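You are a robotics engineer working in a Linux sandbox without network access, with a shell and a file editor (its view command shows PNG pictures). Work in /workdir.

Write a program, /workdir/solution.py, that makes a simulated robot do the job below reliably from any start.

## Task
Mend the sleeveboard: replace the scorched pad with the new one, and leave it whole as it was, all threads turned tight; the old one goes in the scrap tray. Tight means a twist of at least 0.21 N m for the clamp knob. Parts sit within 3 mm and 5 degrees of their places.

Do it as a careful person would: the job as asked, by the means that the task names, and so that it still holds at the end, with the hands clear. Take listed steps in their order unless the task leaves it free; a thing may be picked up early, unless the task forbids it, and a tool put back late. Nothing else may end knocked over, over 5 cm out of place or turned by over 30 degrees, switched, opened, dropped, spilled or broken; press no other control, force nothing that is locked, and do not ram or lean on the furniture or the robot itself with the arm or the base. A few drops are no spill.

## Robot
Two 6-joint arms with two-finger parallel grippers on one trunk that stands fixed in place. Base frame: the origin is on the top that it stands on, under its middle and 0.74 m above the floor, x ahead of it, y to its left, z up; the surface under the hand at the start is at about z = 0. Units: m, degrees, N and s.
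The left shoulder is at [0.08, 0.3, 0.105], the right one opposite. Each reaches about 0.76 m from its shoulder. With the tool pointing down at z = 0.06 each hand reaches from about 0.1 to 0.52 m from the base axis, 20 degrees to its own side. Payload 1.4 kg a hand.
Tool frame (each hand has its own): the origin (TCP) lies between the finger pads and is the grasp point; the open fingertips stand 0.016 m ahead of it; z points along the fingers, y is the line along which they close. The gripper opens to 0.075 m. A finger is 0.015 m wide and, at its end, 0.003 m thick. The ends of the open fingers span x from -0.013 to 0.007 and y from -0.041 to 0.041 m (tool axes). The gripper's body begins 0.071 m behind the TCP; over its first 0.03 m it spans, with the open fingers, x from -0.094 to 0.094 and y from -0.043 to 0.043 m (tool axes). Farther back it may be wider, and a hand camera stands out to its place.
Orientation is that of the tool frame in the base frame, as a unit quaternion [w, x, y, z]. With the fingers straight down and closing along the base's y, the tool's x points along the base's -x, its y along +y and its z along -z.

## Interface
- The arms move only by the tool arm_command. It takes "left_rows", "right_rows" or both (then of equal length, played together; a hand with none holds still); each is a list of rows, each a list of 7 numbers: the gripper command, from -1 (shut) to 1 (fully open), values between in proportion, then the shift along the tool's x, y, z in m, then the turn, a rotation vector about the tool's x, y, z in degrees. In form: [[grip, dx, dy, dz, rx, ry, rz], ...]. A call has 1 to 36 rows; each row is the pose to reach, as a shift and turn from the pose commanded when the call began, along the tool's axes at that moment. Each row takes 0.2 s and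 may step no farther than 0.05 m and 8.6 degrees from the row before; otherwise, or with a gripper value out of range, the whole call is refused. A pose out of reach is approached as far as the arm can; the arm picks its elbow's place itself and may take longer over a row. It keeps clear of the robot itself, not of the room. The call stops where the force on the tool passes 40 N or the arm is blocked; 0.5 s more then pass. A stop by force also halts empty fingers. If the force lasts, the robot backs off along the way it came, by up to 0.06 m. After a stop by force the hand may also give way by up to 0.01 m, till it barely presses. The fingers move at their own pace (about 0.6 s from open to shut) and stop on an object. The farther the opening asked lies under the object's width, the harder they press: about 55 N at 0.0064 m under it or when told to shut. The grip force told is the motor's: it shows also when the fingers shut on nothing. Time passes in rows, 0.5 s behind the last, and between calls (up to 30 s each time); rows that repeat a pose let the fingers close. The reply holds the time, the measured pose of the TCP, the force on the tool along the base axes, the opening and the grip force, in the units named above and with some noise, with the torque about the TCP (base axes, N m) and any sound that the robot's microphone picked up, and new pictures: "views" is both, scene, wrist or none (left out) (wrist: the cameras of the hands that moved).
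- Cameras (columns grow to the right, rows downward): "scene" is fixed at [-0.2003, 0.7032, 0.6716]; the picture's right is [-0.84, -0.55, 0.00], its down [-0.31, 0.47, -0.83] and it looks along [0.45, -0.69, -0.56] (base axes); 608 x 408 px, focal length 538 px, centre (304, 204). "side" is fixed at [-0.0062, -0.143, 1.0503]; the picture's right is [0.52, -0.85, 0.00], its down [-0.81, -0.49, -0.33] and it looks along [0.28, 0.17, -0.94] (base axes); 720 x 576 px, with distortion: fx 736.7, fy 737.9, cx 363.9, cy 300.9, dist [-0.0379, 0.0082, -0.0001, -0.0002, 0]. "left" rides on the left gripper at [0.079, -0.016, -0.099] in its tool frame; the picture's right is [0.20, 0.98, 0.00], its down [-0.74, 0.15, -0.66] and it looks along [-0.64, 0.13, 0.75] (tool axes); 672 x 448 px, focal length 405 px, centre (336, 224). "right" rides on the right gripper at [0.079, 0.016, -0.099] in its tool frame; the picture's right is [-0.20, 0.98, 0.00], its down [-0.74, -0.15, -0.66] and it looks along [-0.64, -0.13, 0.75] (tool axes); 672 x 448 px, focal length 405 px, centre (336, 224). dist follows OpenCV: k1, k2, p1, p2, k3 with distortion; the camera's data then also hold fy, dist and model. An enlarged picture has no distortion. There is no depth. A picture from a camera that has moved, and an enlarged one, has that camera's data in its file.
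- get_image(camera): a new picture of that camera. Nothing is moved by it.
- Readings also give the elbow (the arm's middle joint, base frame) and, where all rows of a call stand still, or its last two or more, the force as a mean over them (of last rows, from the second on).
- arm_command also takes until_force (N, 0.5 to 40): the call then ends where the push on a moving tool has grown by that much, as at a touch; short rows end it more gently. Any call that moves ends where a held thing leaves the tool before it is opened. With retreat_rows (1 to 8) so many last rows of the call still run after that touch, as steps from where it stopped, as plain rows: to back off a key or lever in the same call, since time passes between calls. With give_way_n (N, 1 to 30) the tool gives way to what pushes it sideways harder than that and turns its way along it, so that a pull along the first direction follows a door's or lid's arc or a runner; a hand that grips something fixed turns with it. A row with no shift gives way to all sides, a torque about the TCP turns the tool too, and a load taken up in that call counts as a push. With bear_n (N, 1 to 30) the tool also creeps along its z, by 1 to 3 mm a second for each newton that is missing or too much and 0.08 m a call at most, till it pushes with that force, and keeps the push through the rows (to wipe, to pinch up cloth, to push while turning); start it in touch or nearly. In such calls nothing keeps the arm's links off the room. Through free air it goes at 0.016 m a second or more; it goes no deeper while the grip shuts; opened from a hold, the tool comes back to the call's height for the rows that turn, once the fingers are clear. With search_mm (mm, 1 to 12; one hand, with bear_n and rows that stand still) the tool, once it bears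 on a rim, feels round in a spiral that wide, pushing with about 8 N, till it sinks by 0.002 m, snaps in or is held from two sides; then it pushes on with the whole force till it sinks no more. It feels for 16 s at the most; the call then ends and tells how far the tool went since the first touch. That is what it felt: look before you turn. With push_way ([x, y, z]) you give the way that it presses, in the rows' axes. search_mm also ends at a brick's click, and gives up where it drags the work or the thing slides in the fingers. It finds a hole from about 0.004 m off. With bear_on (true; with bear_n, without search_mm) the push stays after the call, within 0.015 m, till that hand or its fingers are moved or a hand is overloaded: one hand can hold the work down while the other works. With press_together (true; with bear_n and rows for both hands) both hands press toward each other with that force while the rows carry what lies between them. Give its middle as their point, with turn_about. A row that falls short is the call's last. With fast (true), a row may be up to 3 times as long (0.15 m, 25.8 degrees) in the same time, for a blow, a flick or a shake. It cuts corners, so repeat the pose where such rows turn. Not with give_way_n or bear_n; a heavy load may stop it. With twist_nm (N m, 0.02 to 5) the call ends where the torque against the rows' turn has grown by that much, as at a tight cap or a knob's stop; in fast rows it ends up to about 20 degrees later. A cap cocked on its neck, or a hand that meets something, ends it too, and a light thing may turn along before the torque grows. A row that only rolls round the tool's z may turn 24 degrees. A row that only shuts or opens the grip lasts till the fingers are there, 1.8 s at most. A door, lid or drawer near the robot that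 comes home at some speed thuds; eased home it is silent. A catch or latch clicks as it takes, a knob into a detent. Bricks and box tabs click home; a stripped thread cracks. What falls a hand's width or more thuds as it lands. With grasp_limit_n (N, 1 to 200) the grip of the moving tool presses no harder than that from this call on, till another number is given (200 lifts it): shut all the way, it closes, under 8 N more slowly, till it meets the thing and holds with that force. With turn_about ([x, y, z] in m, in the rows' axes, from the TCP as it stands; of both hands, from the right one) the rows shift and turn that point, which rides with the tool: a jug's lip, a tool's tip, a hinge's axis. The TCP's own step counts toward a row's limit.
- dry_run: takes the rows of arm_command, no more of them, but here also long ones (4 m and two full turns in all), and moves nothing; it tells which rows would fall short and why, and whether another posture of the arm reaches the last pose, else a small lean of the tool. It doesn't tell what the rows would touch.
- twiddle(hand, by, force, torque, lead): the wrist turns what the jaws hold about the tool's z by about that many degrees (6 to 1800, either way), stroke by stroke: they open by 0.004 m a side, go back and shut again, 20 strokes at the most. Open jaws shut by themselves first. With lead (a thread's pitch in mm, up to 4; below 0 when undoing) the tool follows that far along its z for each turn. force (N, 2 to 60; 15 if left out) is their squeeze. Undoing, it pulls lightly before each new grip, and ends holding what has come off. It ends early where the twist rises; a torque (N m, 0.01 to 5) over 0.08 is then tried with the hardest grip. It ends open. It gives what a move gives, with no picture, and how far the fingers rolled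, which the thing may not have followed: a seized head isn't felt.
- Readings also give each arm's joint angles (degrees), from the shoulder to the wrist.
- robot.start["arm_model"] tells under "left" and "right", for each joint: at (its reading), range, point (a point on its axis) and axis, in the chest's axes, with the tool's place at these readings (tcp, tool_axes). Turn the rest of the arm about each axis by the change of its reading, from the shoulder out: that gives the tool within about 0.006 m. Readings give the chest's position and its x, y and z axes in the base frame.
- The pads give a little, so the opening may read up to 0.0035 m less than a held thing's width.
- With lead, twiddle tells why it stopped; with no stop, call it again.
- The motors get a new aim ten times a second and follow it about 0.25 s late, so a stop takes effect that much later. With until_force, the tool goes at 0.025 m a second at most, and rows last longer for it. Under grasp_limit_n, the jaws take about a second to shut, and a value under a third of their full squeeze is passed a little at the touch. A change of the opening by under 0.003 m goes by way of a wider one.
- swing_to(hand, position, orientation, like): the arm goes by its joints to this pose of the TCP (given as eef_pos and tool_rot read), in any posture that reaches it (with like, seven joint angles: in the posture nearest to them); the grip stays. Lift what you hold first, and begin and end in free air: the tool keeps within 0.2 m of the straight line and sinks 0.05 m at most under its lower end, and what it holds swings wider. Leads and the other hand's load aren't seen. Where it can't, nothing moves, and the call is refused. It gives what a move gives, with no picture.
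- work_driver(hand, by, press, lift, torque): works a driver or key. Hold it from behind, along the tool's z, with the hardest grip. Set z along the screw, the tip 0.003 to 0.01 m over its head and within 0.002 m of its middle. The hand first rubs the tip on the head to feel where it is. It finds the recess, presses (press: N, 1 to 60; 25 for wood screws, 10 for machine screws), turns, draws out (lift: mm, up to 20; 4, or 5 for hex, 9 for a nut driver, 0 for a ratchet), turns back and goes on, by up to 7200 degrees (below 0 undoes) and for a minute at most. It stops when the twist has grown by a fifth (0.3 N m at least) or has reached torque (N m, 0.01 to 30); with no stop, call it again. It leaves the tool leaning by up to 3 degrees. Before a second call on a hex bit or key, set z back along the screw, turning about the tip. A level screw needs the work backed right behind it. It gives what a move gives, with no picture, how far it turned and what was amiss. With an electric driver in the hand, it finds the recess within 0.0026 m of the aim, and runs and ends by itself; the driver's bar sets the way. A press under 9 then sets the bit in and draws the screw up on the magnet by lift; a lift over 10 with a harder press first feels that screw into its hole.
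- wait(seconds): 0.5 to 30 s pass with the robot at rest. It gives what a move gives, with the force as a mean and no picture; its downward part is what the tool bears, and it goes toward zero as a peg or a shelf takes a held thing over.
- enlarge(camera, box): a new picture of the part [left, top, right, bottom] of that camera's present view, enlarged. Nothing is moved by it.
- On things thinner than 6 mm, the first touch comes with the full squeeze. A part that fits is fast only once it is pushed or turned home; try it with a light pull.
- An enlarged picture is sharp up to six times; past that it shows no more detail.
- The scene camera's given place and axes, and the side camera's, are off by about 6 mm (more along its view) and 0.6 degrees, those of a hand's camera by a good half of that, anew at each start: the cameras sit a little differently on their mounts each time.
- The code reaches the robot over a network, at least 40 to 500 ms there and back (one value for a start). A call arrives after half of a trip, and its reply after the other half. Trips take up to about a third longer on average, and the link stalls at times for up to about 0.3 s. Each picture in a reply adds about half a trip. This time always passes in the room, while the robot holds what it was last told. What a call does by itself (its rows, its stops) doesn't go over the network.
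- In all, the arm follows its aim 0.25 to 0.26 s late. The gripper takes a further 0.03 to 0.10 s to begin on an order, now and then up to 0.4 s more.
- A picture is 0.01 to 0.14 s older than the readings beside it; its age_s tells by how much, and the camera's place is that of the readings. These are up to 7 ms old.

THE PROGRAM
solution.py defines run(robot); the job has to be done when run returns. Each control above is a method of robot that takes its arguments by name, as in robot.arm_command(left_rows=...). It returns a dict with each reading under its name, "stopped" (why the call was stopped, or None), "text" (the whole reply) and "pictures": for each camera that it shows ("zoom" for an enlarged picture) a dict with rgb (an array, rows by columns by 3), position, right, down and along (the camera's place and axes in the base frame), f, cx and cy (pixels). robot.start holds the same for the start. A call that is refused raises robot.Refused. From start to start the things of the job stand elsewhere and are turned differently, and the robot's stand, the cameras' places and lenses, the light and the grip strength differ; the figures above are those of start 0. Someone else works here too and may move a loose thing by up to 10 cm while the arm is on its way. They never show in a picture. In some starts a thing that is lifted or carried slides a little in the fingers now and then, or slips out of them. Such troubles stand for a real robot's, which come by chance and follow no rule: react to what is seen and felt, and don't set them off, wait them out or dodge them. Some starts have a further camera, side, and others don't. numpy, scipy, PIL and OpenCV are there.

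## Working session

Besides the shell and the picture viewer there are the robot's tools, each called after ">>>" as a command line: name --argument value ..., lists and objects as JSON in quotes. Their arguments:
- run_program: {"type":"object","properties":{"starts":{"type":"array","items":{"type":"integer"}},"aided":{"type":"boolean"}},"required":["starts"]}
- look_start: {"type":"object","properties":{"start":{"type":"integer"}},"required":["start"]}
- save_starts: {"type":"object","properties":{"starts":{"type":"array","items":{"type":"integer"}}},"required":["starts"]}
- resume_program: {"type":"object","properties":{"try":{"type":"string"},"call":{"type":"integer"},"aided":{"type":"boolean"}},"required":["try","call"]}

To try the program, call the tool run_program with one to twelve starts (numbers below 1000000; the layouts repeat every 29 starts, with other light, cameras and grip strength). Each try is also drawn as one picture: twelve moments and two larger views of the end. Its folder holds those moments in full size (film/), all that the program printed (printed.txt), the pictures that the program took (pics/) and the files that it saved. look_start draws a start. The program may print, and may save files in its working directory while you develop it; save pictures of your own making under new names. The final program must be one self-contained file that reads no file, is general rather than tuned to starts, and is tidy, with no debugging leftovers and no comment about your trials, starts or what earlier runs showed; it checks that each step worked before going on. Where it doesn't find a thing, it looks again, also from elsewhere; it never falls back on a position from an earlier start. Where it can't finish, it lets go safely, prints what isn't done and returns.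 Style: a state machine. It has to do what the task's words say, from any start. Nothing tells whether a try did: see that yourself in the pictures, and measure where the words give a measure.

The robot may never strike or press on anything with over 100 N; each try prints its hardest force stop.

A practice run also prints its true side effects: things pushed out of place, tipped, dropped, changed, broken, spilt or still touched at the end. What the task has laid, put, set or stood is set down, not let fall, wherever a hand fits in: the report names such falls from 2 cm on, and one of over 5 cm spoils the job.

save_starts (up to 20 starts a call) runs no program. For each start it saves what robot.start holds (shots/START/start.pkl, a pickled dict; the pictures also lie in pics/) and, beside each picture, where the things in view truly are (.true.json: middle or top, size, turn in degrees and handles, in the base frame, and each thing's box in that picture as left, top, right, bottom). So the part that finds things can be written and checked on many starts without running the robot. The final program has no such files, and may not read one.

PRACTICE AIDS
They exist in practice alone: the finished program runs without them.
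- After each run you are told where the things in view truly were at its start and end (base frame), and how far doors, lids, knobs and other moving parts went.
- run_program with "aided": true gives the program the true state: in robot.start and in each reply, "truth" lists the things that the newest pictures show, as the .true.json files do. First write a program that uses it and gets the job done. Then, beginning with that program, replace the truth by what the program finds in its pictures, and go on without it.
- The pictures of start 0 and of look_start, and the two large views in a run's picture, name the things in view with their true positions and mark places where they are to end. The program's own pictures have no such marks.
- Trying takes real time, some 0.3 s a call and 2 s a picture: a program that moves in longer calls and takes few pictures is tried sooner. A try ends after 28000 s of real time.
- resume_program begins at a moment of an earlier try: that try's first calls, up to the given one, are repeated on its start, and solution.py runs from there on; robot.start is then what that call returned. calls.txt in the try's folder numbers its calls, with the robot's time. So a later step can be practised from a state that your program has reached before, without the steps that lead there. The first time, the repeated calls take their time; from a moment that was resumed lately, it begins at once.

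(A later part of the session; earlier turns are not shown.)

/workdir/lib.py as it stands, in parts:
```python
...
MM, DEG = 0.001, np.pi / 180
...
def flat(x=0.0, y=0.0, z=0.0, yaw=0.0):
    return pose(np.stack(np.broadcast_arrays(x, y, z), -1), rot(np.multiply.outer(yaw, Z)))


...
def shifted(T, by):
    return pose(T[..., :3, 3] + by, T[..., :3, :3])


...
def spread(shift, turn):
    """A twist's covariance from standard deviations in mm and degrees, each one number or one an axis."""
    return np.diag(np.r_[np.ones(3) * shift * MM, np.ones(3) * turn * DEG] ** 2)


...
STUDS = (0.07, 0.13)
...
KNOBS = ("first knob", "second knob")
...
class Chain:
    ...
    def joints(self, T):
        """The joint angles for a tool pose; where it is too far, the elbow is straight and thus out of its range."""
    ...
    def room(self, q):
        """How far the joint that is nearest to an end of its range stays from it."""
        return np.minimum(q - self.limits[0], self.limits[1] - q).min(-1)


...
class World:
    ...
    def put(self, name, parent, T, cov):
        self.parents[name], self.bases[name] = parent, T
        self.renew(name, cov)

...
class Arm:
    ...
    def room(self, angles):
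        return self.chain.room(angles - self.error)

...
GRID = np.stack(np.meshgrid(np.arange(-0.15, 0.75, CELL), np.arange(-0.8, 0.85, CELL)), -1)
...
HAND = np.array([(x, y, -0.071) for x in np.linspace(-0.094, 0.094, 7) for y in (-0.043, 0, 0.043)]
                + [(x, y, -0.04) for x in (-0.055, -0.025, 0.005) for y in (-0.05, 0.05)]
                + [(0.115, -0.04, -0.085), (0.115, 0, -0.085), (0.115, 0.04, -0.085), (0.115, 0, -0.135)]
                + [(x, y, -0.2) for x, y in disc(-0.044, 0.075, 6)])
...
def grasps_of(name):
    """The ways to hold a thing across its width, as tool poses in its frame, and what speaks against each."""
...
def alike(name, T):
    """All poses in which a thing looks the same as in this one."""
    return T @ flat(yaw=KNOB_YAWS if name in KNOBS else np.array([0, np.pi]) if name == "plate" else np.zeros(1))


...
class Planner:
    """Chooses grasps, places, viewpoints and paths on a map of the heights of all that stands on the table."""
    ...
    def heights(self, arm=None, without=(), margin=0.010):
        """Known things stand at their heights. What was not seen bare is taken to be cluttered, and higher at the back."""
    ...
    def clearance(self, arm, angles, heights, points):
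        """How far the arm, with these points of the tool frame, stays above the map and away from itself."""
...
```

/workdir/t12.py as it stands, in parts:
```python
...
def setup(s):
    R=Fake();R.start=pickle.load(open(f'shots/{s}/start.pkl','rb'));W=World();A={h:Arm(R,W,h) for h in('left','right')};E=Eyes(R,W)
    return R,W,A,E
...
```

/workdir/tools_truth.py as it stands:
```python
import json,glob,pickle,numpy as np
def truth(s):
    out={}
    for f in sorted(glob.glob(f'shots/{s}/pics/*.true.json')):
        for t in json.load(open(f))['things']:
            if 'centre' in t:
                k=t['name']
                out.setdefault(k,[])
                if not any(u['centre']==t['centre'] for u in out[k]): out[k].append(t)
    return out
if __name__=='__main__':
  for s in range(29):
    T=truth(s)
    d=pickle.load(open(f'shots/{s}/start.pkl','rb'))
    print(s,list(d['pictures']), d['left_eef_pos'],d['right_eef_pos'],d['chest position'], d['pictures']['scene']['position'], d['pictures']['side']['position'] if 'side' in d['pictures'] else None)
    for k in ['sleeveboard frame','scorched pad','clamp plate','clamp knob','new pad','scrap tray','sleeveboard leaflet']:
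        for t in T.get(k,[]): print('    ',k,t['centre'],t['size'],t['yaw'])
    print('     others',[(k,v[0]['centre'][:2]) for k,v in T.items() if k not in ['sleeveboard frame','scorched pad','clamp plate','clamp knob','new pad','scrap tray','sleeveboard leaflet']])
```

```bash
cd /workdir && cat src/70_plan.py t12.py t13.py build.sh
```

```text
# ---------------------------------------------------------------- planning

HAND = np.array([(x, y, -0.071) for x in np.linspace(-0.094, 0.094, 7) for y in (-0.043, 0, 0.043)]
                + [(x, y, -0.04) for x in (-0.055, -0.025, 0.005) for y in (-0.05, 0.05)]
                + [(0.115, -0.04, -0.085), (0.115, 0, -0.085), (0.115, 0.04, -0.085), (0.115, 0, -0.135)]
                + [(x, y, -0.2) for x, y in disc(-0.044, 0.075, 6)])
TIPS = np.array([(-0.009, 0, 0.016), (0.007, 0, 0.016), (-0.034, 0.003, -0.016), (0.006, 0.006, -0.016)])
PADS = ("old pad", "new pad")
WIDTH = {"plate": 0.044, **dict.fromkeys(PADS, 0.056), **dict.fromkeys(KNOBS, 0.031)}
LIFT = {"plate": 0.034, **dict.fromkeys(PADS, 0.049), **dict.fromkeys(KNOBS, 0.027)}
FOCUS = {"frame": (0.08, 0, 0.08), **dict.fromkeys(PADS, (-0.03, 0, 0.016))}
KNOB_YAWS = np.arange(0, 360, 5) * DEG


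def tips(opening):
    return np.vstack([(TIPS + Y * opening / 2) * (1, side, 1) for side in (-1, 1)])


def leaning(x, y, z, heading, lean, roll=0.0):
    """The tool pointing down, leaned towards a heading and rolled about itself."""
    return flat(x, y, z, heading) @ pose(turn=rot(np.multiply.outer(-lean, Y))) @ flat(yaw=roll) @ DOWN


def grasps_of(name):
    """The ways to hold a thing across its width, as tool poses in its frame, and what speaks against each."""
    spots = np.arange(-0.09, 0.02, 0.015) if name in PADS else [0.0]
    headings, leans = ([0], np.arange(0, 21, 4)) if name in KNOBS else ([0, 180], np.arange(-24, 25, 4))
    x, heading, lean = (a.ravel() for a in np.meshgrid(spots, np.array(headings) * DEG, leans * DEG))
    grasps = leaning(x, 0, 0, heading, lean) @ flat(z=-0.009)
    grasps[:, 2, 3] += 0.0025 - carry(grasps, TIPS)[..., 2].min(1)
    return grasps, (lean / (20 * DEG)) ** 2 + ((x + 0.015) / 0.06) ** 2


def alike(name, T):
    """All poses in which a thing looks the same as in this one."""
    return T @ flat(yaw=KNOB_YAWS if name in KNOBS else np.array([0, np.pi]) if name == "plate" else np.zeros(1))


def outline_of(name):
    edges = SHAPES[name].edges
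    foot = edges[edges[:, 2] == 0, :3]
    return foot[::max(1, len(foot) // (8 if name in KNOBS else 12 if name == "plate" else 28))]


class Planner:
    """Chooses grasps, places, viewpoints and paths on a map of the heights of all that stands on the table."""

    def __init__(self, world, eyes):
        self.world, self.eyes, self.random = world, eyes, np.random.default_rng(0)

    def drawn(self, shapes):
        heights = np.zeros(GRID.shape[:2], np.float32)
        for corners in sorted((carry(T, c) for shape, T in shapes for c in shape.corners), key=lambda c: c[:, 2].max()):
            cv2.fillConvexPoly(heights, cv2.convexHull(cells(corners).astype(np.int32)), float(corners[:, 2].max()))
        return heights

    def heights(self, arm=None, without=(), margin=0.010):
        """Known things stand at their heights. What was not seen bare is taken to be cluttered, and higher at the back."""
        world, eyes, x = self.world, self.eyes, GRID[..., 0]
        things = {name: (SHAPES[name], world.place(name)) for name in world.things() if world.parents[name] not in world.arms}
        bare = ((eyes.seen > 0.08) & (eyes.bare > 0.55 * eyes.seen)).astype(np.uint8)
        bare |= grow((self.drawn(things.values()) > 0).astype(np.uint8), 0.025 / CELL)
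        cluttered = 1 - grow(1 - grow(1 - grow(bare, 1), 4), 3)
        clutter = np.clip(0.06 + 1.8 * (x - 0.47), 0.06 if "frame" in things else 0.135, 0.3)
        shapes = [thing for name, thing in things.items() if name not in without]
        for other in world.arms.values() if arm else ():
            if other is not arm:
                shapes += [(arm_shape(other), np.eye(4))] + [(SHAPES[n], world.place(n)) for n in world.children(other.side)]
        heights = np.maximum(self.drawn(shapes), cluttered * clutter)
        heights[np.linalg.norm(GRID - (-0.05, 0), axis=2) < 0.08] = 0.6
        return grow(heights.astype(np.float32), margin / CELL)

    @staticmethod
    def on_map(image, points):
        at = np.clip(cells(points), 0, np.array(image.shape[::-1]) - 1)
        return image[at[..., 1], at[..., 0]]

    def clearance(self, arm, angles, heights, points):
        """How far the arm, with these points of the tool frame, stays above the map and away from itself."""
        bones, points = arm.chain.bones(angles), carry(arm.chain.tool(angles), points)
        shoulder, upper = bones[..., :1, :], bones[..., 1:2, :] - bones[..., :1, :]
        along = np.clip(np.sum((points - shoulder) * upper, -1) / np.sum(upper ** 2, -1), -0.3, 1)
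        own = np.linalg.norm(points - shoulder - along[..., None] * upper, axis=-1) - 0.045
        points = np.concatenate([points, shoulder + upper * np.linspace(0.3, 1, 4)[:, None] - 0.045 * Z], -2)
        return np.minimum((points[..., 2] - self.on_map(heights, points)).min(-1), own.min(-1))

    def carried(self, arm):
        """Points on the hand and on what it holds."""
        points = [HAND, tips(arm.opening)]
        return np.vstack(points + [carry(self.world.local(name), outline_of(name)) for name in self.world.children(arm.side)])

    def postures(self, arm, n, around, scatter):
        """Random joint angles within reach that put the hand above the things, round about a place."""
        uniform = lambda low, high: self.random.uniform(low, high, n)
        out = around[..., :2] + self.random.normal(size=(n, 2)) * scatter - arm.chain.foot[:2]
        x, y = (arm.chain.foot[:2] + unit(out) * np.clip(np.linalg.norm(out, axis=1), 0.17, uniform(0.3, 0.44))[:, None]).T
        heading, lean, roll = np.arctan2(out[:, 1], out[:, 0]), uniform(0, 32) * DEG, uniform(-112, 112) * DEG
        angles = arm.chain.joints(leaning(x, y, uniform(0.09, 0.25), heading, lean, roll))
        return angles[arm.room(angles) > 4 * DEG]

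    def route(self, arm, goal):
        """Joint angles from here to the goal, by way of two postures that keep the hand and its load clear."""
        start, heights, points = arm.angles, self.heights(arm), self.carried(arm)
        clear = lambda angles: self.clearance(arm, angles, heights, points)
        weights = np.array([1, 1, 1, 0.6, 0.6, 0.7 if arm.held in PADS else 0.25])
        share = np.linspace(0, 1, int(np.clip(np.abs((goal - start) * weights).max() / (5 * DEG), 8, 24)))[1:, None]

        def rate(vias):
            ends = np.stack(np.broadcast_arrays(start, vias[:, 0], vias[:, 1], goal), 1)
            legs = np.diff(ends, axis=1)
            gaps = clear(ends[:, :3, None] + legs[:, :, None] * share)
            lengths = np.linalg.norm(legs * weights, axis=2)
            near = (np.maximum(0, 0.03 - gaps) / 0.01) ** 3
            return lengths.sum(1) + (near.mean(2) * (lengths + 0.05)).sum(1) + 0.1 * near.max((1, 2)), gaps.min((1, 2))

        best = np.linspace(start, goal, 4)[None, 1:3]
        enough = min(0.022, clear(start) - 0.001, clear(goal) - 0.001)
        if rate(best)[1][0] < enough or min(clear(start), clear(goal)) < 0.022 and arm.off(arm.chain.tool(goal)) > 0.07:
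            places = arm.chain.tool(np.linspace(start, goal, 600))[:, :3, 3]
            pool = self.postures(arm, 600, places, 0.06)
            pairs = self.random.integers(len(pool), size=(150, 2))
            vias = np.concatenate([best, pool[np.sort(pairs, axis=1)]])
            vias[1:, :, 5] = start[5] + (goal[5] - start[5]) * np.sort(self.random.uniform(size=(150, 2)), axis=1)
            for scatter in np.array([12, 8, 5, 3, 0]) * DEG:
                vias = vias[arm.room(vias).min(1) > min(3 * DEG, arm.room(best).min()) - 1e-9]
                top = vias[np.argsort(rate(vias)[0])[:6]]
                vias = np.concatenate([top, np.repeat(top, 16, 0) + self.random.normal(size=(16 * len(top), 2, 6)) * scatter])
            best = top[:1]
            if rate(best)[1][0] < min(0.004, enough - 0.004):
                raise Trouble(f"the {arm.side} hand has no clear way")
        ends = [start, *best[0], goal]
        path = []
        for a, b in zip(ends, ends[1:]):
            tools = arm.chain.tool(np.linspace(a, b, 9))
            sweep = np.linalg.norm(np.diff(carry(tools, points), axis=0), axis=2).sum(0).max()
            path.append(np.linspace(a, b, int(sweep / (0.025 if arm.held else 0.04)) + 2)[1:])
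        return np.vstack(path)

    def vantage(self, arm, name, roll=None, tools=None):
        """The tool pose, of these or of any, from which the hand's camera learns most about a thing; or None."""
        world, camera, picture = self.world, arm.side + " camera", self.eyes.lenses[arm.side]
        focus = carry(world.place(name), FOCUS.get(name, (0, 0, 0.01)))
        angles = self.postures(arm, 4000, focus, 0.08) if tools is None else arm.chain.joints(tools)
        seen = carry(inv(arm.chain.tool(angles) @ world.local(camera)), focus[None])[:, 0]
        keep = (seen[:, 2] > 0.12) & (np.abs(seen[:, :2] / seen[:, 2:] + (0, 0.12)) < (0.55, 0.33)).all(1)
        keep &= (arm.room(angles) > 3 * DEG) & (self.clearance(arm, angles, self.heights(arm), self.carried(arm)) > 0.012)
        angles, seen = angles[keep], seen[keep]
        effort = np.linalg.norm(angles - arm.angles, axis=1) * 0.3 if roll is None else np.abs(angles[:, 5] - roll) * 3
        names, shape = self.eyes.group(name)
        riding = [(fingers_shape(arm.opening), inv(world.local(camera)))]
        riding += [(SHAPES[held], riding[0][1] @ world.local(held)) for held in world.children(arm.side)]
        standing = [other for other in world.things() if other not in names and world.parents[other] != arm.side]
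        best = (-np.inf, None)
        for k in np.argsort(effort + 5 * seen[:, 2] + self.random.uniform(size=len(seen)))[:20]:
            tool = arm.chain.tool(angles[k])
            back = inv(tool @ world.local(camera))
            others = riding + [(SHAPES[other], back @ world.place(other)) for other in standing]
            edges = Edges(picture, shape, back @ world.place(name), others)
            if edges.n >= 25:
                information = edges.rate.T @ edges.rate * min(1, 60 / edges.n)
                gain = np.linalg.slogdet(np.eye(6) + information @ spread(2, 1))[1] / 2 + np.log(edges.n)
                best = max(best, (gain - effort[k], tool), key=lambda pair: pair[0])
        return best[1]

    def handling(self, arm, name, poses, grasps):
        """What speaks against taking a thing from each pose, or bringing it there, with each grasp; inf rules it out."""
        tools = poses[:, None] @ grasps
        low, high = (arm.chain.joints(shifted(tools, Z * z)) for z in (0, LIFT[name]))
        room = np.minimum(arm.room(low), arm.room(high))
        reach = np.linalg.norm((tools[..., :3, 3] - arm.chain.foot)[..., :2], axis=-1)
        ok = (room > 2.5 * DEG) & (reach > 0.11)
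        cost = np.maximum(0, 1.5 - room / (4 * DEG)) ** 2 + (np.maximum(0, reach - 0.33) / 0.14) ** 2
        beneath = [name, "tray"] + (["frame", *self.world.children("frame")] if poses[0, 2, 3] > 0.05 else [])
        body = self.clearance(arm, low[ok], self.heights(None, [name]), HAND)
        ends = carry(tools[ok], tips(WIDTH[name] + 0.016))
        blocked = (ends[..., 2] < self.on_map(self.heights(None, beneath, 0.005), ends)).mean(-1)
        cost[ok] += np.where(body > -0.005, (np.maximum(0, 0.02 - body) / 0.012) ** 2, np.inf) + 8 * blocked
        return np.where(ok, cost, np.inf)

    def onto(self, name, poses, costs=0.0):
        """A goal: it gives, for an arm and its grasps, the cost of each and the pose that the thing is to get."""
        def goal(arm, grasps):
            if not len(poses):
                return np.full(len(grasps), np.inf), grasps
            cost = self.handling(arm, name, poses, grasps) + np.reshape(costs, (-1, 1))
            return cost.min(0), poses[cost.argmin(0)]
        return goal

    def strokes(self, arm, name, seat, grasps):
        """For each grasp of a knob on its seat: a cost, and the lowest and highest yaw of the longest stroke."""
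        plans = []
        for costs in self.handling(arm, name, alike(name, seat), grasps).T:
            ok, run, best = np.tile(costs < 6, 2), 0, (0, 0)
            for k, good in enumerate(ok):
                run = (run + 1) * good
                best = max(best, (run - 1, k))
            sweep, high = np.array(best) * 5 * DEG
            plans.append((np.median(costs[ok[:len(costs)]]) + 12 / sweep if sweep > 40 * DEG else np.inf, high - sweep, high))
        return np.array(plans).T

    def onto_stud(self, name, seat):
        def goal(arm, grasps):
            cost, _, high = self.strokes(arm, name, seat, grasps)
            return cost, seat @ flat(yaw=high)
        return goal

    def spots(self, name):
        """Poses in which a thing lies free on the bare table, and what speaks against each."""
        taken = self.heights(None, [name], 0) > 0
        taken |= self.eyes.seen < 0.08
        for arm in self.world.arms.values():
            taken |= np.linalg.norm(GRID - arm.chain.foot[:2], axis=2) < 0.09
        gaps = cv2.distanceTransform((~taken).astype(np.uint8), cv2.DIST_L2, 5) * CELL
        x, y, yaw = self.random.uniform((0.06, -0.55, -np.pi), (0.48, 0.55, np.pi), (12000, 3)).T
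        poses = flat(x, y, 0, yaw)
        gap = self.on_map(gaps, carry(poses, outline_of(name))).min(1)
        keep = np.flatnonzero(gap > 0.015)[:900]
        return poses[keep], (np.maximum(0, 0.06 - gap[keep]) / 0.025) ** 2

    def onto_table(self, name):
        poses, costs = self.spots(name)
        return self.onto(name, poses, costs + 4 * np.linalg.norm(poses[:, :2, 3] - self.world.place(name)[:2, 3], axis=1))

    def transfer(self, name, goal):
        """The arm and grasp that bring a thing to its goal; and, where one can't, a place to put it down between."""
        grasps, against = grasps_of(name)
        here, arms = alike(name, self.world.place(name)), list(self.world.arms.values())
        taking = np.array([self.handling(arm, name, here, grasps) + against for arm in arms])
        ending = np.array([goal(arm, grasps)[0] for arm in arms])
        total, spot = taking.min(1) + ending, None
        least = (taking.min() + (ending + against).min()) + 2.5
        if total.min() > least:
            poses, costs = self.spots(name)
            if len(poses):
                between = np.array([self.handling(arm, name, poses, grasps) for arm in arms])
                onward = (between + (ending + against)[:, None]).min((0, 2)) + 0.3 * costs
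                relay = taking.min(1)[:, None] + between + onward[:, None] + 2.5
                if relay.min() < total.min():
                    best = np.unravel_index(relay.argmin(), relay.shape)[1]
                    total, spot = relay[:, best], poses[best]
        if not np.isfinite(total.min()):
            raise Trouble(f"no hand can bring the {name} to its place")
        a, k = np.unravel_index(total.argmin(), total.shape)
        return arms[a], inv(here[0]) @ here[taking[a, :, k].argmin()] @ grasps[k], spot
from vt import *
from tools_truth import truth
import sys
class Fake: pass
def setup(s):
    R=Fake();R.start=pickle.load(open(f'shots/{s}/start.pkl','rb'));W=World();A={h:Arm(R,W,h) for h in('left','right')};E=Eyes(R,W)
    return R,W,A,E
if __name__=='__main__':
  for s in map(int,sys.argv[1:]):
    R,W,A,E=setup(s);T=truth(s);V=[View(W,c,R.start['pictures'][c]) for c in E.cameras if c!='side' or s%2==0];o='%d '%s
    for n,p in(('old pad',flat(.1,0,.085)),('plate',flat(.1,0,.101)),(KNOBS[0],flat(.07,0,.113)),(KNOBS[1],flat(.13,0,.113))): W.put(n,'frame',p,spread(.05,.05))
    for n,tn,off in(('frame','sleeveboard frame',0),('tray','scrap tray',0),('new pad','new pad',.0975)):
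        t=time.time()
        if n=='frame': W.put('frame',None,flat(5,5),spread(1,1))
        ok=E.find(V,n);o+='| %s %s %.1fs '%(n,ok,time.time()-t)
        if ok and tn in T:
            e=untwist(inv(flat(*T[tn][0]['centre'][:2],0,T[tn][0]['yaw']*DEG)@flat(off))@W.place(n));o+='%5.0f %5.0f %5.0f '%(e[0]*1e3,e[1]*1e3,e[5]/DEG)
        if n=='frame' and not ok: W.put('frame',None,flat(5,5),spread(1,1))
    print(o,flush=True)
from t12 import *
for s in map(int,sys.argv[1:]):
    R,W,A,E=setup(s);T=truth(s);P=Planner(W,E);t0=time.time()
    g=lambda n:flat(*T[n][0]['centre'][:2],0,T[n][0]['yaw']*DEG)
    B=g('sleeveboard frame');W.put('frame',None,B,spread(1,1));W.put('new pad',None,g('new pad')@flat(.0975),spread(1,1))
    tr=g('scrap tray') if 'scrap tray' in T else flat(.42,.05,0,-np.pi/2);W.put('tray',None,tr,spread(1,1))
    m=(GRID[...,0]<.53)&(GRID[...,0]>0)&~((GRID[...,1]<-.3)&(GRID[...,0]>.2));E.seen[:]=1;E.bare[:]=m
    W.put('old pad','frame',flat(.1,0,.085),spread(1,1));o='%2d'%s
    def d(a,G,sp): return ' %s x%4.0f lean%4.0f %s |'%(a.side[0],G[0,3]*1e3,np.degrees(np.arcsin(-G[2,0]))*-1,'RELAY' if sp is not None else '     ')
    try:
        o+=' old'+d(*P.transfer('old pad',P.onto('old pad',tr@flat(0,0,.004,np.array([0,np.pi]))@flat(.0975))))
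        W.forget('old pad');goal=P.onto('new pad',(B@flat(.1,0,.085))[None])
        a,G,sp=P.transfer('new pad',goal);o+=' new'+d(a,G,sp)
        if sp is not None:
            W.put('new pad',None,sp,spread(1,1));o+=d(*P.transfer('new pad',goal))
        for x in STUDS:
            gr,ag=grasps_of(KNOBS[0]);c=[P.strokes(a,KNOBS[0],B@flat(x,0,.113),gr) for a in A.values()];tot=np.array([u[0]+ag for u in c]);i,k=np.unravel_index(tot.argmin(),tot.shape)
            o+=' knob %s lean %d sweep %.0f'%('lr'[i],4*k,(c[i][2,k]-c[i][1,k])/DEG)
    except Trouble as e: o+=str(e)
    print(o,'%.1fs'%(time.time()-t0),flush=True)
#!/bin/bash
cd /workdir; cat src/[0-8]*.py > lib.py
```

View /workdir/start0/pics/000_scene.png

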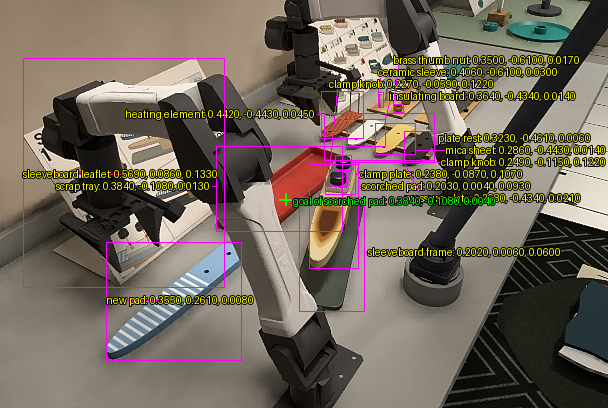

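```bash
cd /workdir && ./build.sh && cat vt.py tools_truth.py pv.py && cat > t14.py <<'EOF'
from t12 import *
np.set_printoptions(linewidth=220,precision=1,suppress=True)
for s in map(int,sys.argv[1:]):
    R,W,A,E=setup(s);T=truth(s);P=Planner(W,E)
    g=lambda n:flat(*T[n][0]['centre'][:2],0,T[n][0]['yaw']*DEG)
    B=g('sleeveboard frame');W.put('frame',None,B,spread(1,1))
    m=(GRID[...,0]<.53)&(GRID[...,0]>0)&~((GRID[...,1]<-.3)&(GRID[...,0]>.2));E.seen[:]=1;E.bare[:]=m
    gr,ag=grasps_of(KNOBS[0])
    for x in STUDS:
        seat=B@flat(x,0,.113);print(s,x,seat[:2,3]*1000)
        for a in A.values():
            if np.linalg.norm(seat[:2,3]-a.chain.foot[:2])>.42: continue
            for k in (0,2):
                tools=alike(KNOBS[0],seat)[::3]@gr[k];low=a.chain.joints(tools);high=a.chain.joints(shifted(tools,Z*.027))
                print(a.side,k,'r %.3f'%np.linalg.norm(seat[:2,3]-a.chain.foot[:2]))
                print('  roll',low[:,5]/DEG);print('  room',np.minimum(a.room(low),a.room(high))/DEG);print('  clr',P.clearance(a,low,P.heights(None),HAND)*1000)
                print('  own',P.clearance(a,low,P.heights(None)*0-1,HAND)*1000)
EOF
OMP_NUM_THREADS=1 python3 t14.py 22 0
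```

```text
from lib import *
import json,time,pickle
from mont import mont
def load(p):
    c=json.load(open(p+'.json')); c['rgb']=cv2.imread(p+'.png')[:,:,::-1]; return Picture(c)
def draw(pic,fits,guess=None,tag=''):
    im=np.ascontiguousarray(pic.rgb[:,:,::-1].astype(np.uint8))
    if guess is not None:
        for p in guess: cv2.circle(im,tuple(int(v*16) for v in p),8,(255,0,255),-1,16,4)
    for f in fits:
        if f.n==0: continue
        e=f.edges;good=(np.abs(f.miss)<1.2)&(f.weight>.3)
        for p,g in zip(e.pixels,good.any(1)): cv2.circle(im,tuple(int(v*16) for v in p),16,(0,255,0) if g else (0,0,255),-1,16,4)
    cv2.putText(im,tag+' '+' '.join('%.2f/%d'%(f.share,f.n) for f in fits),(4,16),0,.55,(0,255,255),1)
    return im
MOUNT={h:pose((0.079,0.0164*s,-0.0996),Rotation.from_matrix(np.array([[-.203*s,.979,0],[-.738,-.153*s,-.657],[-.644,-.133*s,.754]]).T).as_matrix()) for h,s in(('left',-1),('right',1))}
def union(parts):
    S=Shape()
    for sh,T in parts:
        e=sh.edges.copy();e[:,:3]=carry(T,e[:,:3]);e[:,3:6]=e[:,3:6]@T[:3,:3].T;e[:,6]+=len(S.planes)
        S.edges=np.vstack([S.edges,e]);S.paints+=sh.paints
        for pl in sh.planes:
            n=pl[:,:3]@T[:3,:3].T;S.planes.append(np.c_[n,pl[:,3]-n@T[:3,3]])
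    return S
FULL=union([(SHAPES['frame'],np.eye(4)),(SHAPES['old pad'],flat(.1,0,.085)),(SHAPES['plate'],flat(.1,0,.101)),(SHAPES['first knob'],flat(.07,0,.113)),(SHAPES['first knob'],flat(.13,0,.113))])
def camcov(T,sh,tu):
    A=adjoint(inv(T)@pose((0,0,.125)));return A@spread(sh,tu)@A.T
import json,glob,pickle,numpy as np
def truth(s):
    out={}
    for f in sorted(glob.glob(f'shots/{s}/pics/*.true.json')):
        for t in json.load(open(f))['things']:
            if 'centre' in t:
                k=t['name']
                out.setdefault(k,[])
                if not any(u['centre']==t['centre'] for u in out[k]): out[k].append(t)
    return out
if __name__=='__main__':
  for s in range(29):
    T=truth(s)
    d=pickle.load(open(f'shots/{s}/start.pkl','rb'))
    print(s,list(d['pictures']), d['left_eef_pos'],d['right_eef_pos'],d['chest position'], d['pictures']['scene']['position'], d['pictures']['side']['position'] if 'side' in d['pictures'] else None)
    for k in ['sleeveboard frame','scorched pad','clamp plate','clamp knob','new pad','scrap tray','sleeveboard leaflet']:
        for t in T.get(k,[]): print('    ',k,t['centre'],t['size'],t['yaw'])
    print('     others',[(k,v[0]['centre'][:2]) for k,v in T.items() if k not in ['sleeveboard frame','scorched pad','clamp plate','clamp knob','new pad','scrap tray','sleeveboard leaflet']])
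import sys,glob,cv2,os
from mont import mont
# usage: pv.py rundir first last [cols] [scale] [filter]
run=sorted(glob.glob('runs/*'+sys.argv[1]+'*'))[-1]; a,b=int(sys.argv[2]),int(sys.argv[3]); cols=int(sys.argv[4]) if len(sys.argv)>4 else 2
sc=float(sys.argv[5]) if len(sys.argv)>5 else 1; fl=sys.argv[6] if len(sys.argv)>6 else ''
ims=[]
for f in sorted(glob.glob(run+'/pics/*.png')):
    n=os.path.basename(f)
    if a<=int(n.split('_')[0])<=b and fl in n and int(n.split('_')[0])>0:
        im=cv2.imread(f); im=cv2.resize(im,None,fx=sc*672/im.shape[1],fy=sc*672/im.shape[1],interpolation=cv2.INTER_AREA); cv2.putText(im,n[:-4],(4,16),0,.5,(0,255,255),1); ims.append(im)
print(run,len(ims)); cv2.imwrite('view/a.jpg',mont(ims,cols),[1,92])
22 0.07 [ 164.  -122.6]
right 0 r 0.206
  roll [ 179.5  160.5  142.   124.4  107.8   92.2   77.5   63.5   50.1   37.1   24.5   12.    -0.3  -12.7  -25.2  -37.9  -50.9  -64.3  -78.3  -93.1 -108.7 -125.3 -143.  -161.5]
  room [-61.5 -42.5 -24.   -6.4   2.1   2.8   3.5   4.    4.3   4.6   4.7   4.8   4.8   4.8   4.7   4.6   4.3   3.9   3.4   2.8   2.   -7.3 -25.  -43.5]
  clr [78.8 72.2 69.6 53.  51.5 51.5 51.5 51.5 82.5 58.8 35.4 29.6 34.9 29.3 36.3 60.4 82.5 51.5 51.5 51.5 51.5 51.5 69.4 72.6]
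  own [ 78.8  72.2  69.6  78.5  87.1  97.4 102.8 101.7  85.   58.8  35.4  29.6  34.9  29.3  36.3  60.4  86.4 101.6 103.   96.7  86.7  77.8  69.4  72.6]
right 2 r 0.206
  roll [ 179.6  163.2  146.9  130.8  114.9   99.4   84.2   69.4   54.9   40.8   26.9   13.2   -0.4  -14.   -27.7  -41.6  -55.7  -70.2  -85.  -100.2 -115.8 -131.6 -147.8 -164. ]
  room [-61.6 -45.2 -28.9 -12.8  -1.6   0.6   2.8   5.    6.9   8.5   9.7  10.4  10.6  10.4   9.6   8.4   6.8   4.9   2.7   0.5  -1.7 -13.6 -29.8 -46. ]
  clr [82.6 79.2 75.5 59.6 55.4 55.4 51.2 51.2 52.7 61.2 35.3 27.6 33.  27.3 36.3 62.9 79.8 51.2 52.7 55.4 55.4 59.6 75.4 79.7]
  own [ 85.8  79.2  75.5  82.3  90.2  99.1 103.4 101.4  87.1  61.2  35.3  27.6  33.   27.3  36.3  62.9  88.6 101.4 103.7  98.5  89.9  81.6  75.4  79.7]
22 0.13 [ 134.  -174.6]
right 0 r 0.146
  roll [ 179.2  157.9  137.7  119.1  102.2   86.8   72.6   59.3   46.7   34.5   22.7   11.1   -0.5  -12.   -23.6  -35.5  -47.7  -60.3  -73.7  -88.  -103.5 -120.4 -139.1 -159.5]
  room [-61.2 -39.9 -19.7  -4.8  -3.4  -2.1  -0.9   0.1   0.9   1.5   1.9   2.1   2.2   2.1   1.9   1.5   0.8   0.   -1.   -2.2  -3.5  -4.8 -21.1 -41.5]
  clr [40.3 34.5 32.2 35.2 39.9 50.2 51.5 52.1 48.6 24.1  1.4 -4.4 -0.2 -5.   3.  25.8 50.3 51.5 51.5 50.  39.2 35.1 31.9 35.2]
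  own [40.3 34.5 32.2 35.2 39.9 50.2 52.9 52.1 48.6 24.1  1.4 -4.4 -0.2 -5.   3.  25.8 50.3 52.  53.1 50.  39.2 35.1 31.9 35.2]
right 2 r 0.146
  roll [ 179.4  162.3  145.4  128.8  112.6   97.    81.8   67.2   53.1   39.3   25.9   12.6   -0.5  -13.7  -26.9  -40.4  -54.2  -68.3  -83.   -98.1 -113.8 -130.  -146.6 -163.5]
  room [-61.4 -44.3 -27.4 -10.8  -6.3  -4.   -1.6   0.6   2.6   4.2   5.4   6.1   6.3   6.    5.3   4.1   2.4   0.5  -1.8  -4.1  -6.4 -12.  -28.6 -45.5]
  clr [48.2 42.7 38.9 40.9 44.1 51.2 51.2 51.5 50.1 25.1  1.3 -8.9 -4.4 -9.5  3.2 27.  51.4 51.5 52.7 51.2 43.5 41.  38.7 43.4]
  own [48.2 42.7 38.9 40.9 44.1 52.7 53.6 51.5 50.1 25.1  1.3 -8.9 -4.4 -9.5  3.2 27.  51.4 51.5 54.  52.6 43.5 41.  38.7 43.4]
0 0.07 [227.1 -59.4]
left 0 r 0.396
  roll [  -3.5   10.    23.5   37.2   51.1   65.3   79.8   94.7  110.1  125.9  142.2  158.8  175.6 -167.5 -150.8 -134.4 -118.3 -102.7  -87.5  -72.8  -58.5  -44.5  -30.7  -17.1]
  room [-16.3 -15.9 -13.9 -11.4  -8.8  -6.4  -4.2  -2.3  -0.8  -7.9 -24.2 -40.8 -57.6 -49.5 -32.8 -16.4  -0.3  -1.5  -3.2  -5.2  -7.5 -10.1 -12.7 -15. ]
  clr [44.8 50.8 76.9 51.5 51.5 51.5 51.5 51.5 82.5 82.5 82.5 82.5 82.5 82.5 82.5 82.5 82.5 51.5 51.5 51.5 51.5 51.5 82.5 62.7]
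  own [ 44.8  50.8  76.9 101.9 128.3 128.6 135.6 140.5 133.2 133.  140.8 140.5 134.  136.1 146.3 136.1 132.1 135.8 141.7 131.4 127.6 119.5  88.2  62.7]
left 2 r 0.396
  roll [  -3.7   10.5   24.7   39.    53.6   68.3   83.2   98.4  113.7  129.2  144.7  160.3  175.9 -168.5 -152.9 -137.3 -121.8 -106.4  -91.2  -76.1  -61.2  -46.6  -32.2  -17.9]
  room [  1.8   1.7   1.2   0.3  -0.8  -2.3  -3.9  -5.7  -7.3 -11.2 -26.7 -42.3 -57.9 -50.5 -34.9 -19.3  -8.1  -6.5  -4.8  -3.2  -1.6  -0.3   0.8   1.5]
  clr [82.6 82.6 82.6 59.6 55.4 55.4 51.2 51.2 78.3 78.3 79.8 82.6 82.6 84.1 78.3 78.3 78.3 51.2 82.6 55.4 55.4 59.6 82.6 82.6]
  own [ 87.4  91.8 112.3 134.4 132.5 132.4 139.  135.2 127.8 127.9 135.5 131.4 125.4 127.3 136.8 130.9 126.8 130.4 140.9 135.  131.5 134.9 124.5 100.9]
right 0 r 0.293
  roll [ 116.5  100.8   85.6   71.1   57.    43.3   29.9   16.7    3.7   -9.4  -22.5  -35.7  -49.2  -63.1  -77.3  -92.1 -107.5 -123.6 -140.2 -157.5 -175.   167.4  149.9  132.9]
  room [  1.5   4.9   4.8   4.5   4.1   3.7   3.4   3.1   3.    3.    3.2   3.5   3.9   4.3   4.6   4.9   5.   -5.6 -22.2 -39.5 -57.  -49.4 -31.9 -14.9]
  clr [82.5 82.5 82.5 51.5 51.5 51.5 51.5 51.5 69.1 73.1 78.3 82.5 82.5 82.5 82.5 82.5 82.5 51.5 51.5 51.5 51.5 51.5 82.5 82.5]
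  own [132.2 139.3 144.7 137.2 135.5 112.4  87.   75.4  69.1  73.1  78.3  96.7 126.1 135.5 139.7 146.  135.3 131.5 131.9 132.3 128.7 131.1 130.9 133.2]
right 2 r 0.293
  roll [ 121.3  105.8   90.5   75.5   60.7   46.2   32.    17.9    3.9  -10.   -24.   -38.2  -52.5  -67.1  -82.   -97.1 -112.5 -128.1 -143.8 -159.6 -175.5  168.6  152.7  136.9]
  room [ -3.3   1.4   3.5   5.5   7.4   9.   10.3  11.1  11.5  11.4  10.8   9.8   8.3   6.6   4.6   2.6   0.6 -10.1 -25.8 -41.6 -57.5 -50.6 -34.7 -18.9]
  clr [82.6 82.6 82.6 59.6 55.4 55.4 51.2 51.2 77.6 78.3 79.8 82.6 82.6 84.1 78.3 78.3 78.3 51.2 82.6 55.4 55.4 59.6 82.6 82.6]
  own [130.8 134.9 146.  140.5 137.7 120.6  95.1  83.5  77.6  81.8  86.4 104.9 134.2 138.  143.6 140.4 132.2 131.3 130.4 131.5 128.4 130.2 129.9 132.7]
0 0.13 [ 248.6 -115.4]
right 0 r 0.264
  roll [ 104.1   88.8   74.2   60.1   46.5   33.2   20.1    7.2   -5.7  -18.6  -31.6  -44.9  -58.4  -72.5  -87.  -102.2 -118.1 -134.8 -152.1 -169.9  172.1  154.3  136.9  120.1]
  room [  4.8   5.    5.    4.9   4.8   4.6   4.5   4.4   4.4   4.5   4.6   4.8   4.9   5.    5.    4.8  -0.1 -16.8 -34.1 -51.9 -54.1 -36.3 -18.9  -2.1]
  clr [82.5 82.5 82.5 82.5 82.5 51.5 51.5 51.5 51.5 51.5 76.7 82.5 82.5 82.5 82.5 82.5 51.5 53.  51.5 51.5 82.5 82.5 82.5 82.5]
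  own [132.5 143.3 135.5 133.6 107.6  79.5  63.4  63.8  62.7  62.6  76.7 103.8 133.2 134.9 142.  133.7 126.  113.8 110.9 118.5 120.  111.3 112.9 124.1]
right 2 r 0.264
  roll [ 109.7   94.3   79.2   64.4   49.9   35.7   21.7    7.8   -6.1  -20.   -34.   -48.2  -62.7  -77.4  -92.5 -107.8 -123.4 -139.1 -155.  -171.   173.   157.   141.   125.3]
  room [  1.1   3.2   5.3   7.2   9.   10.4  11.3  11.9  11.9  11.4  10.5   9.2   7.5   5.5   3.4   1.3  -5.4 -21.1 -37.  -53.  -55.  -39.  -23.   -7.3]
  clr [82.6 82.6 82.6 78.3 78.3 51.2 67.4 55.4 56.9 59.6 81.5 82.6 82.6 82.6 82.6 59.6 55.4 55.4 51.2 51.2 78.3 78.3 78.3 82.6]
  own [130.4 140.1 138.7 134.5 113.4  84.4  67.4  67.8  66.6  66.5  81.5 109.5 134.4 137.8 141.7 131.2 125.5 114.9 113.3 121.2 122.7 113.8 114.2 123.9]
```

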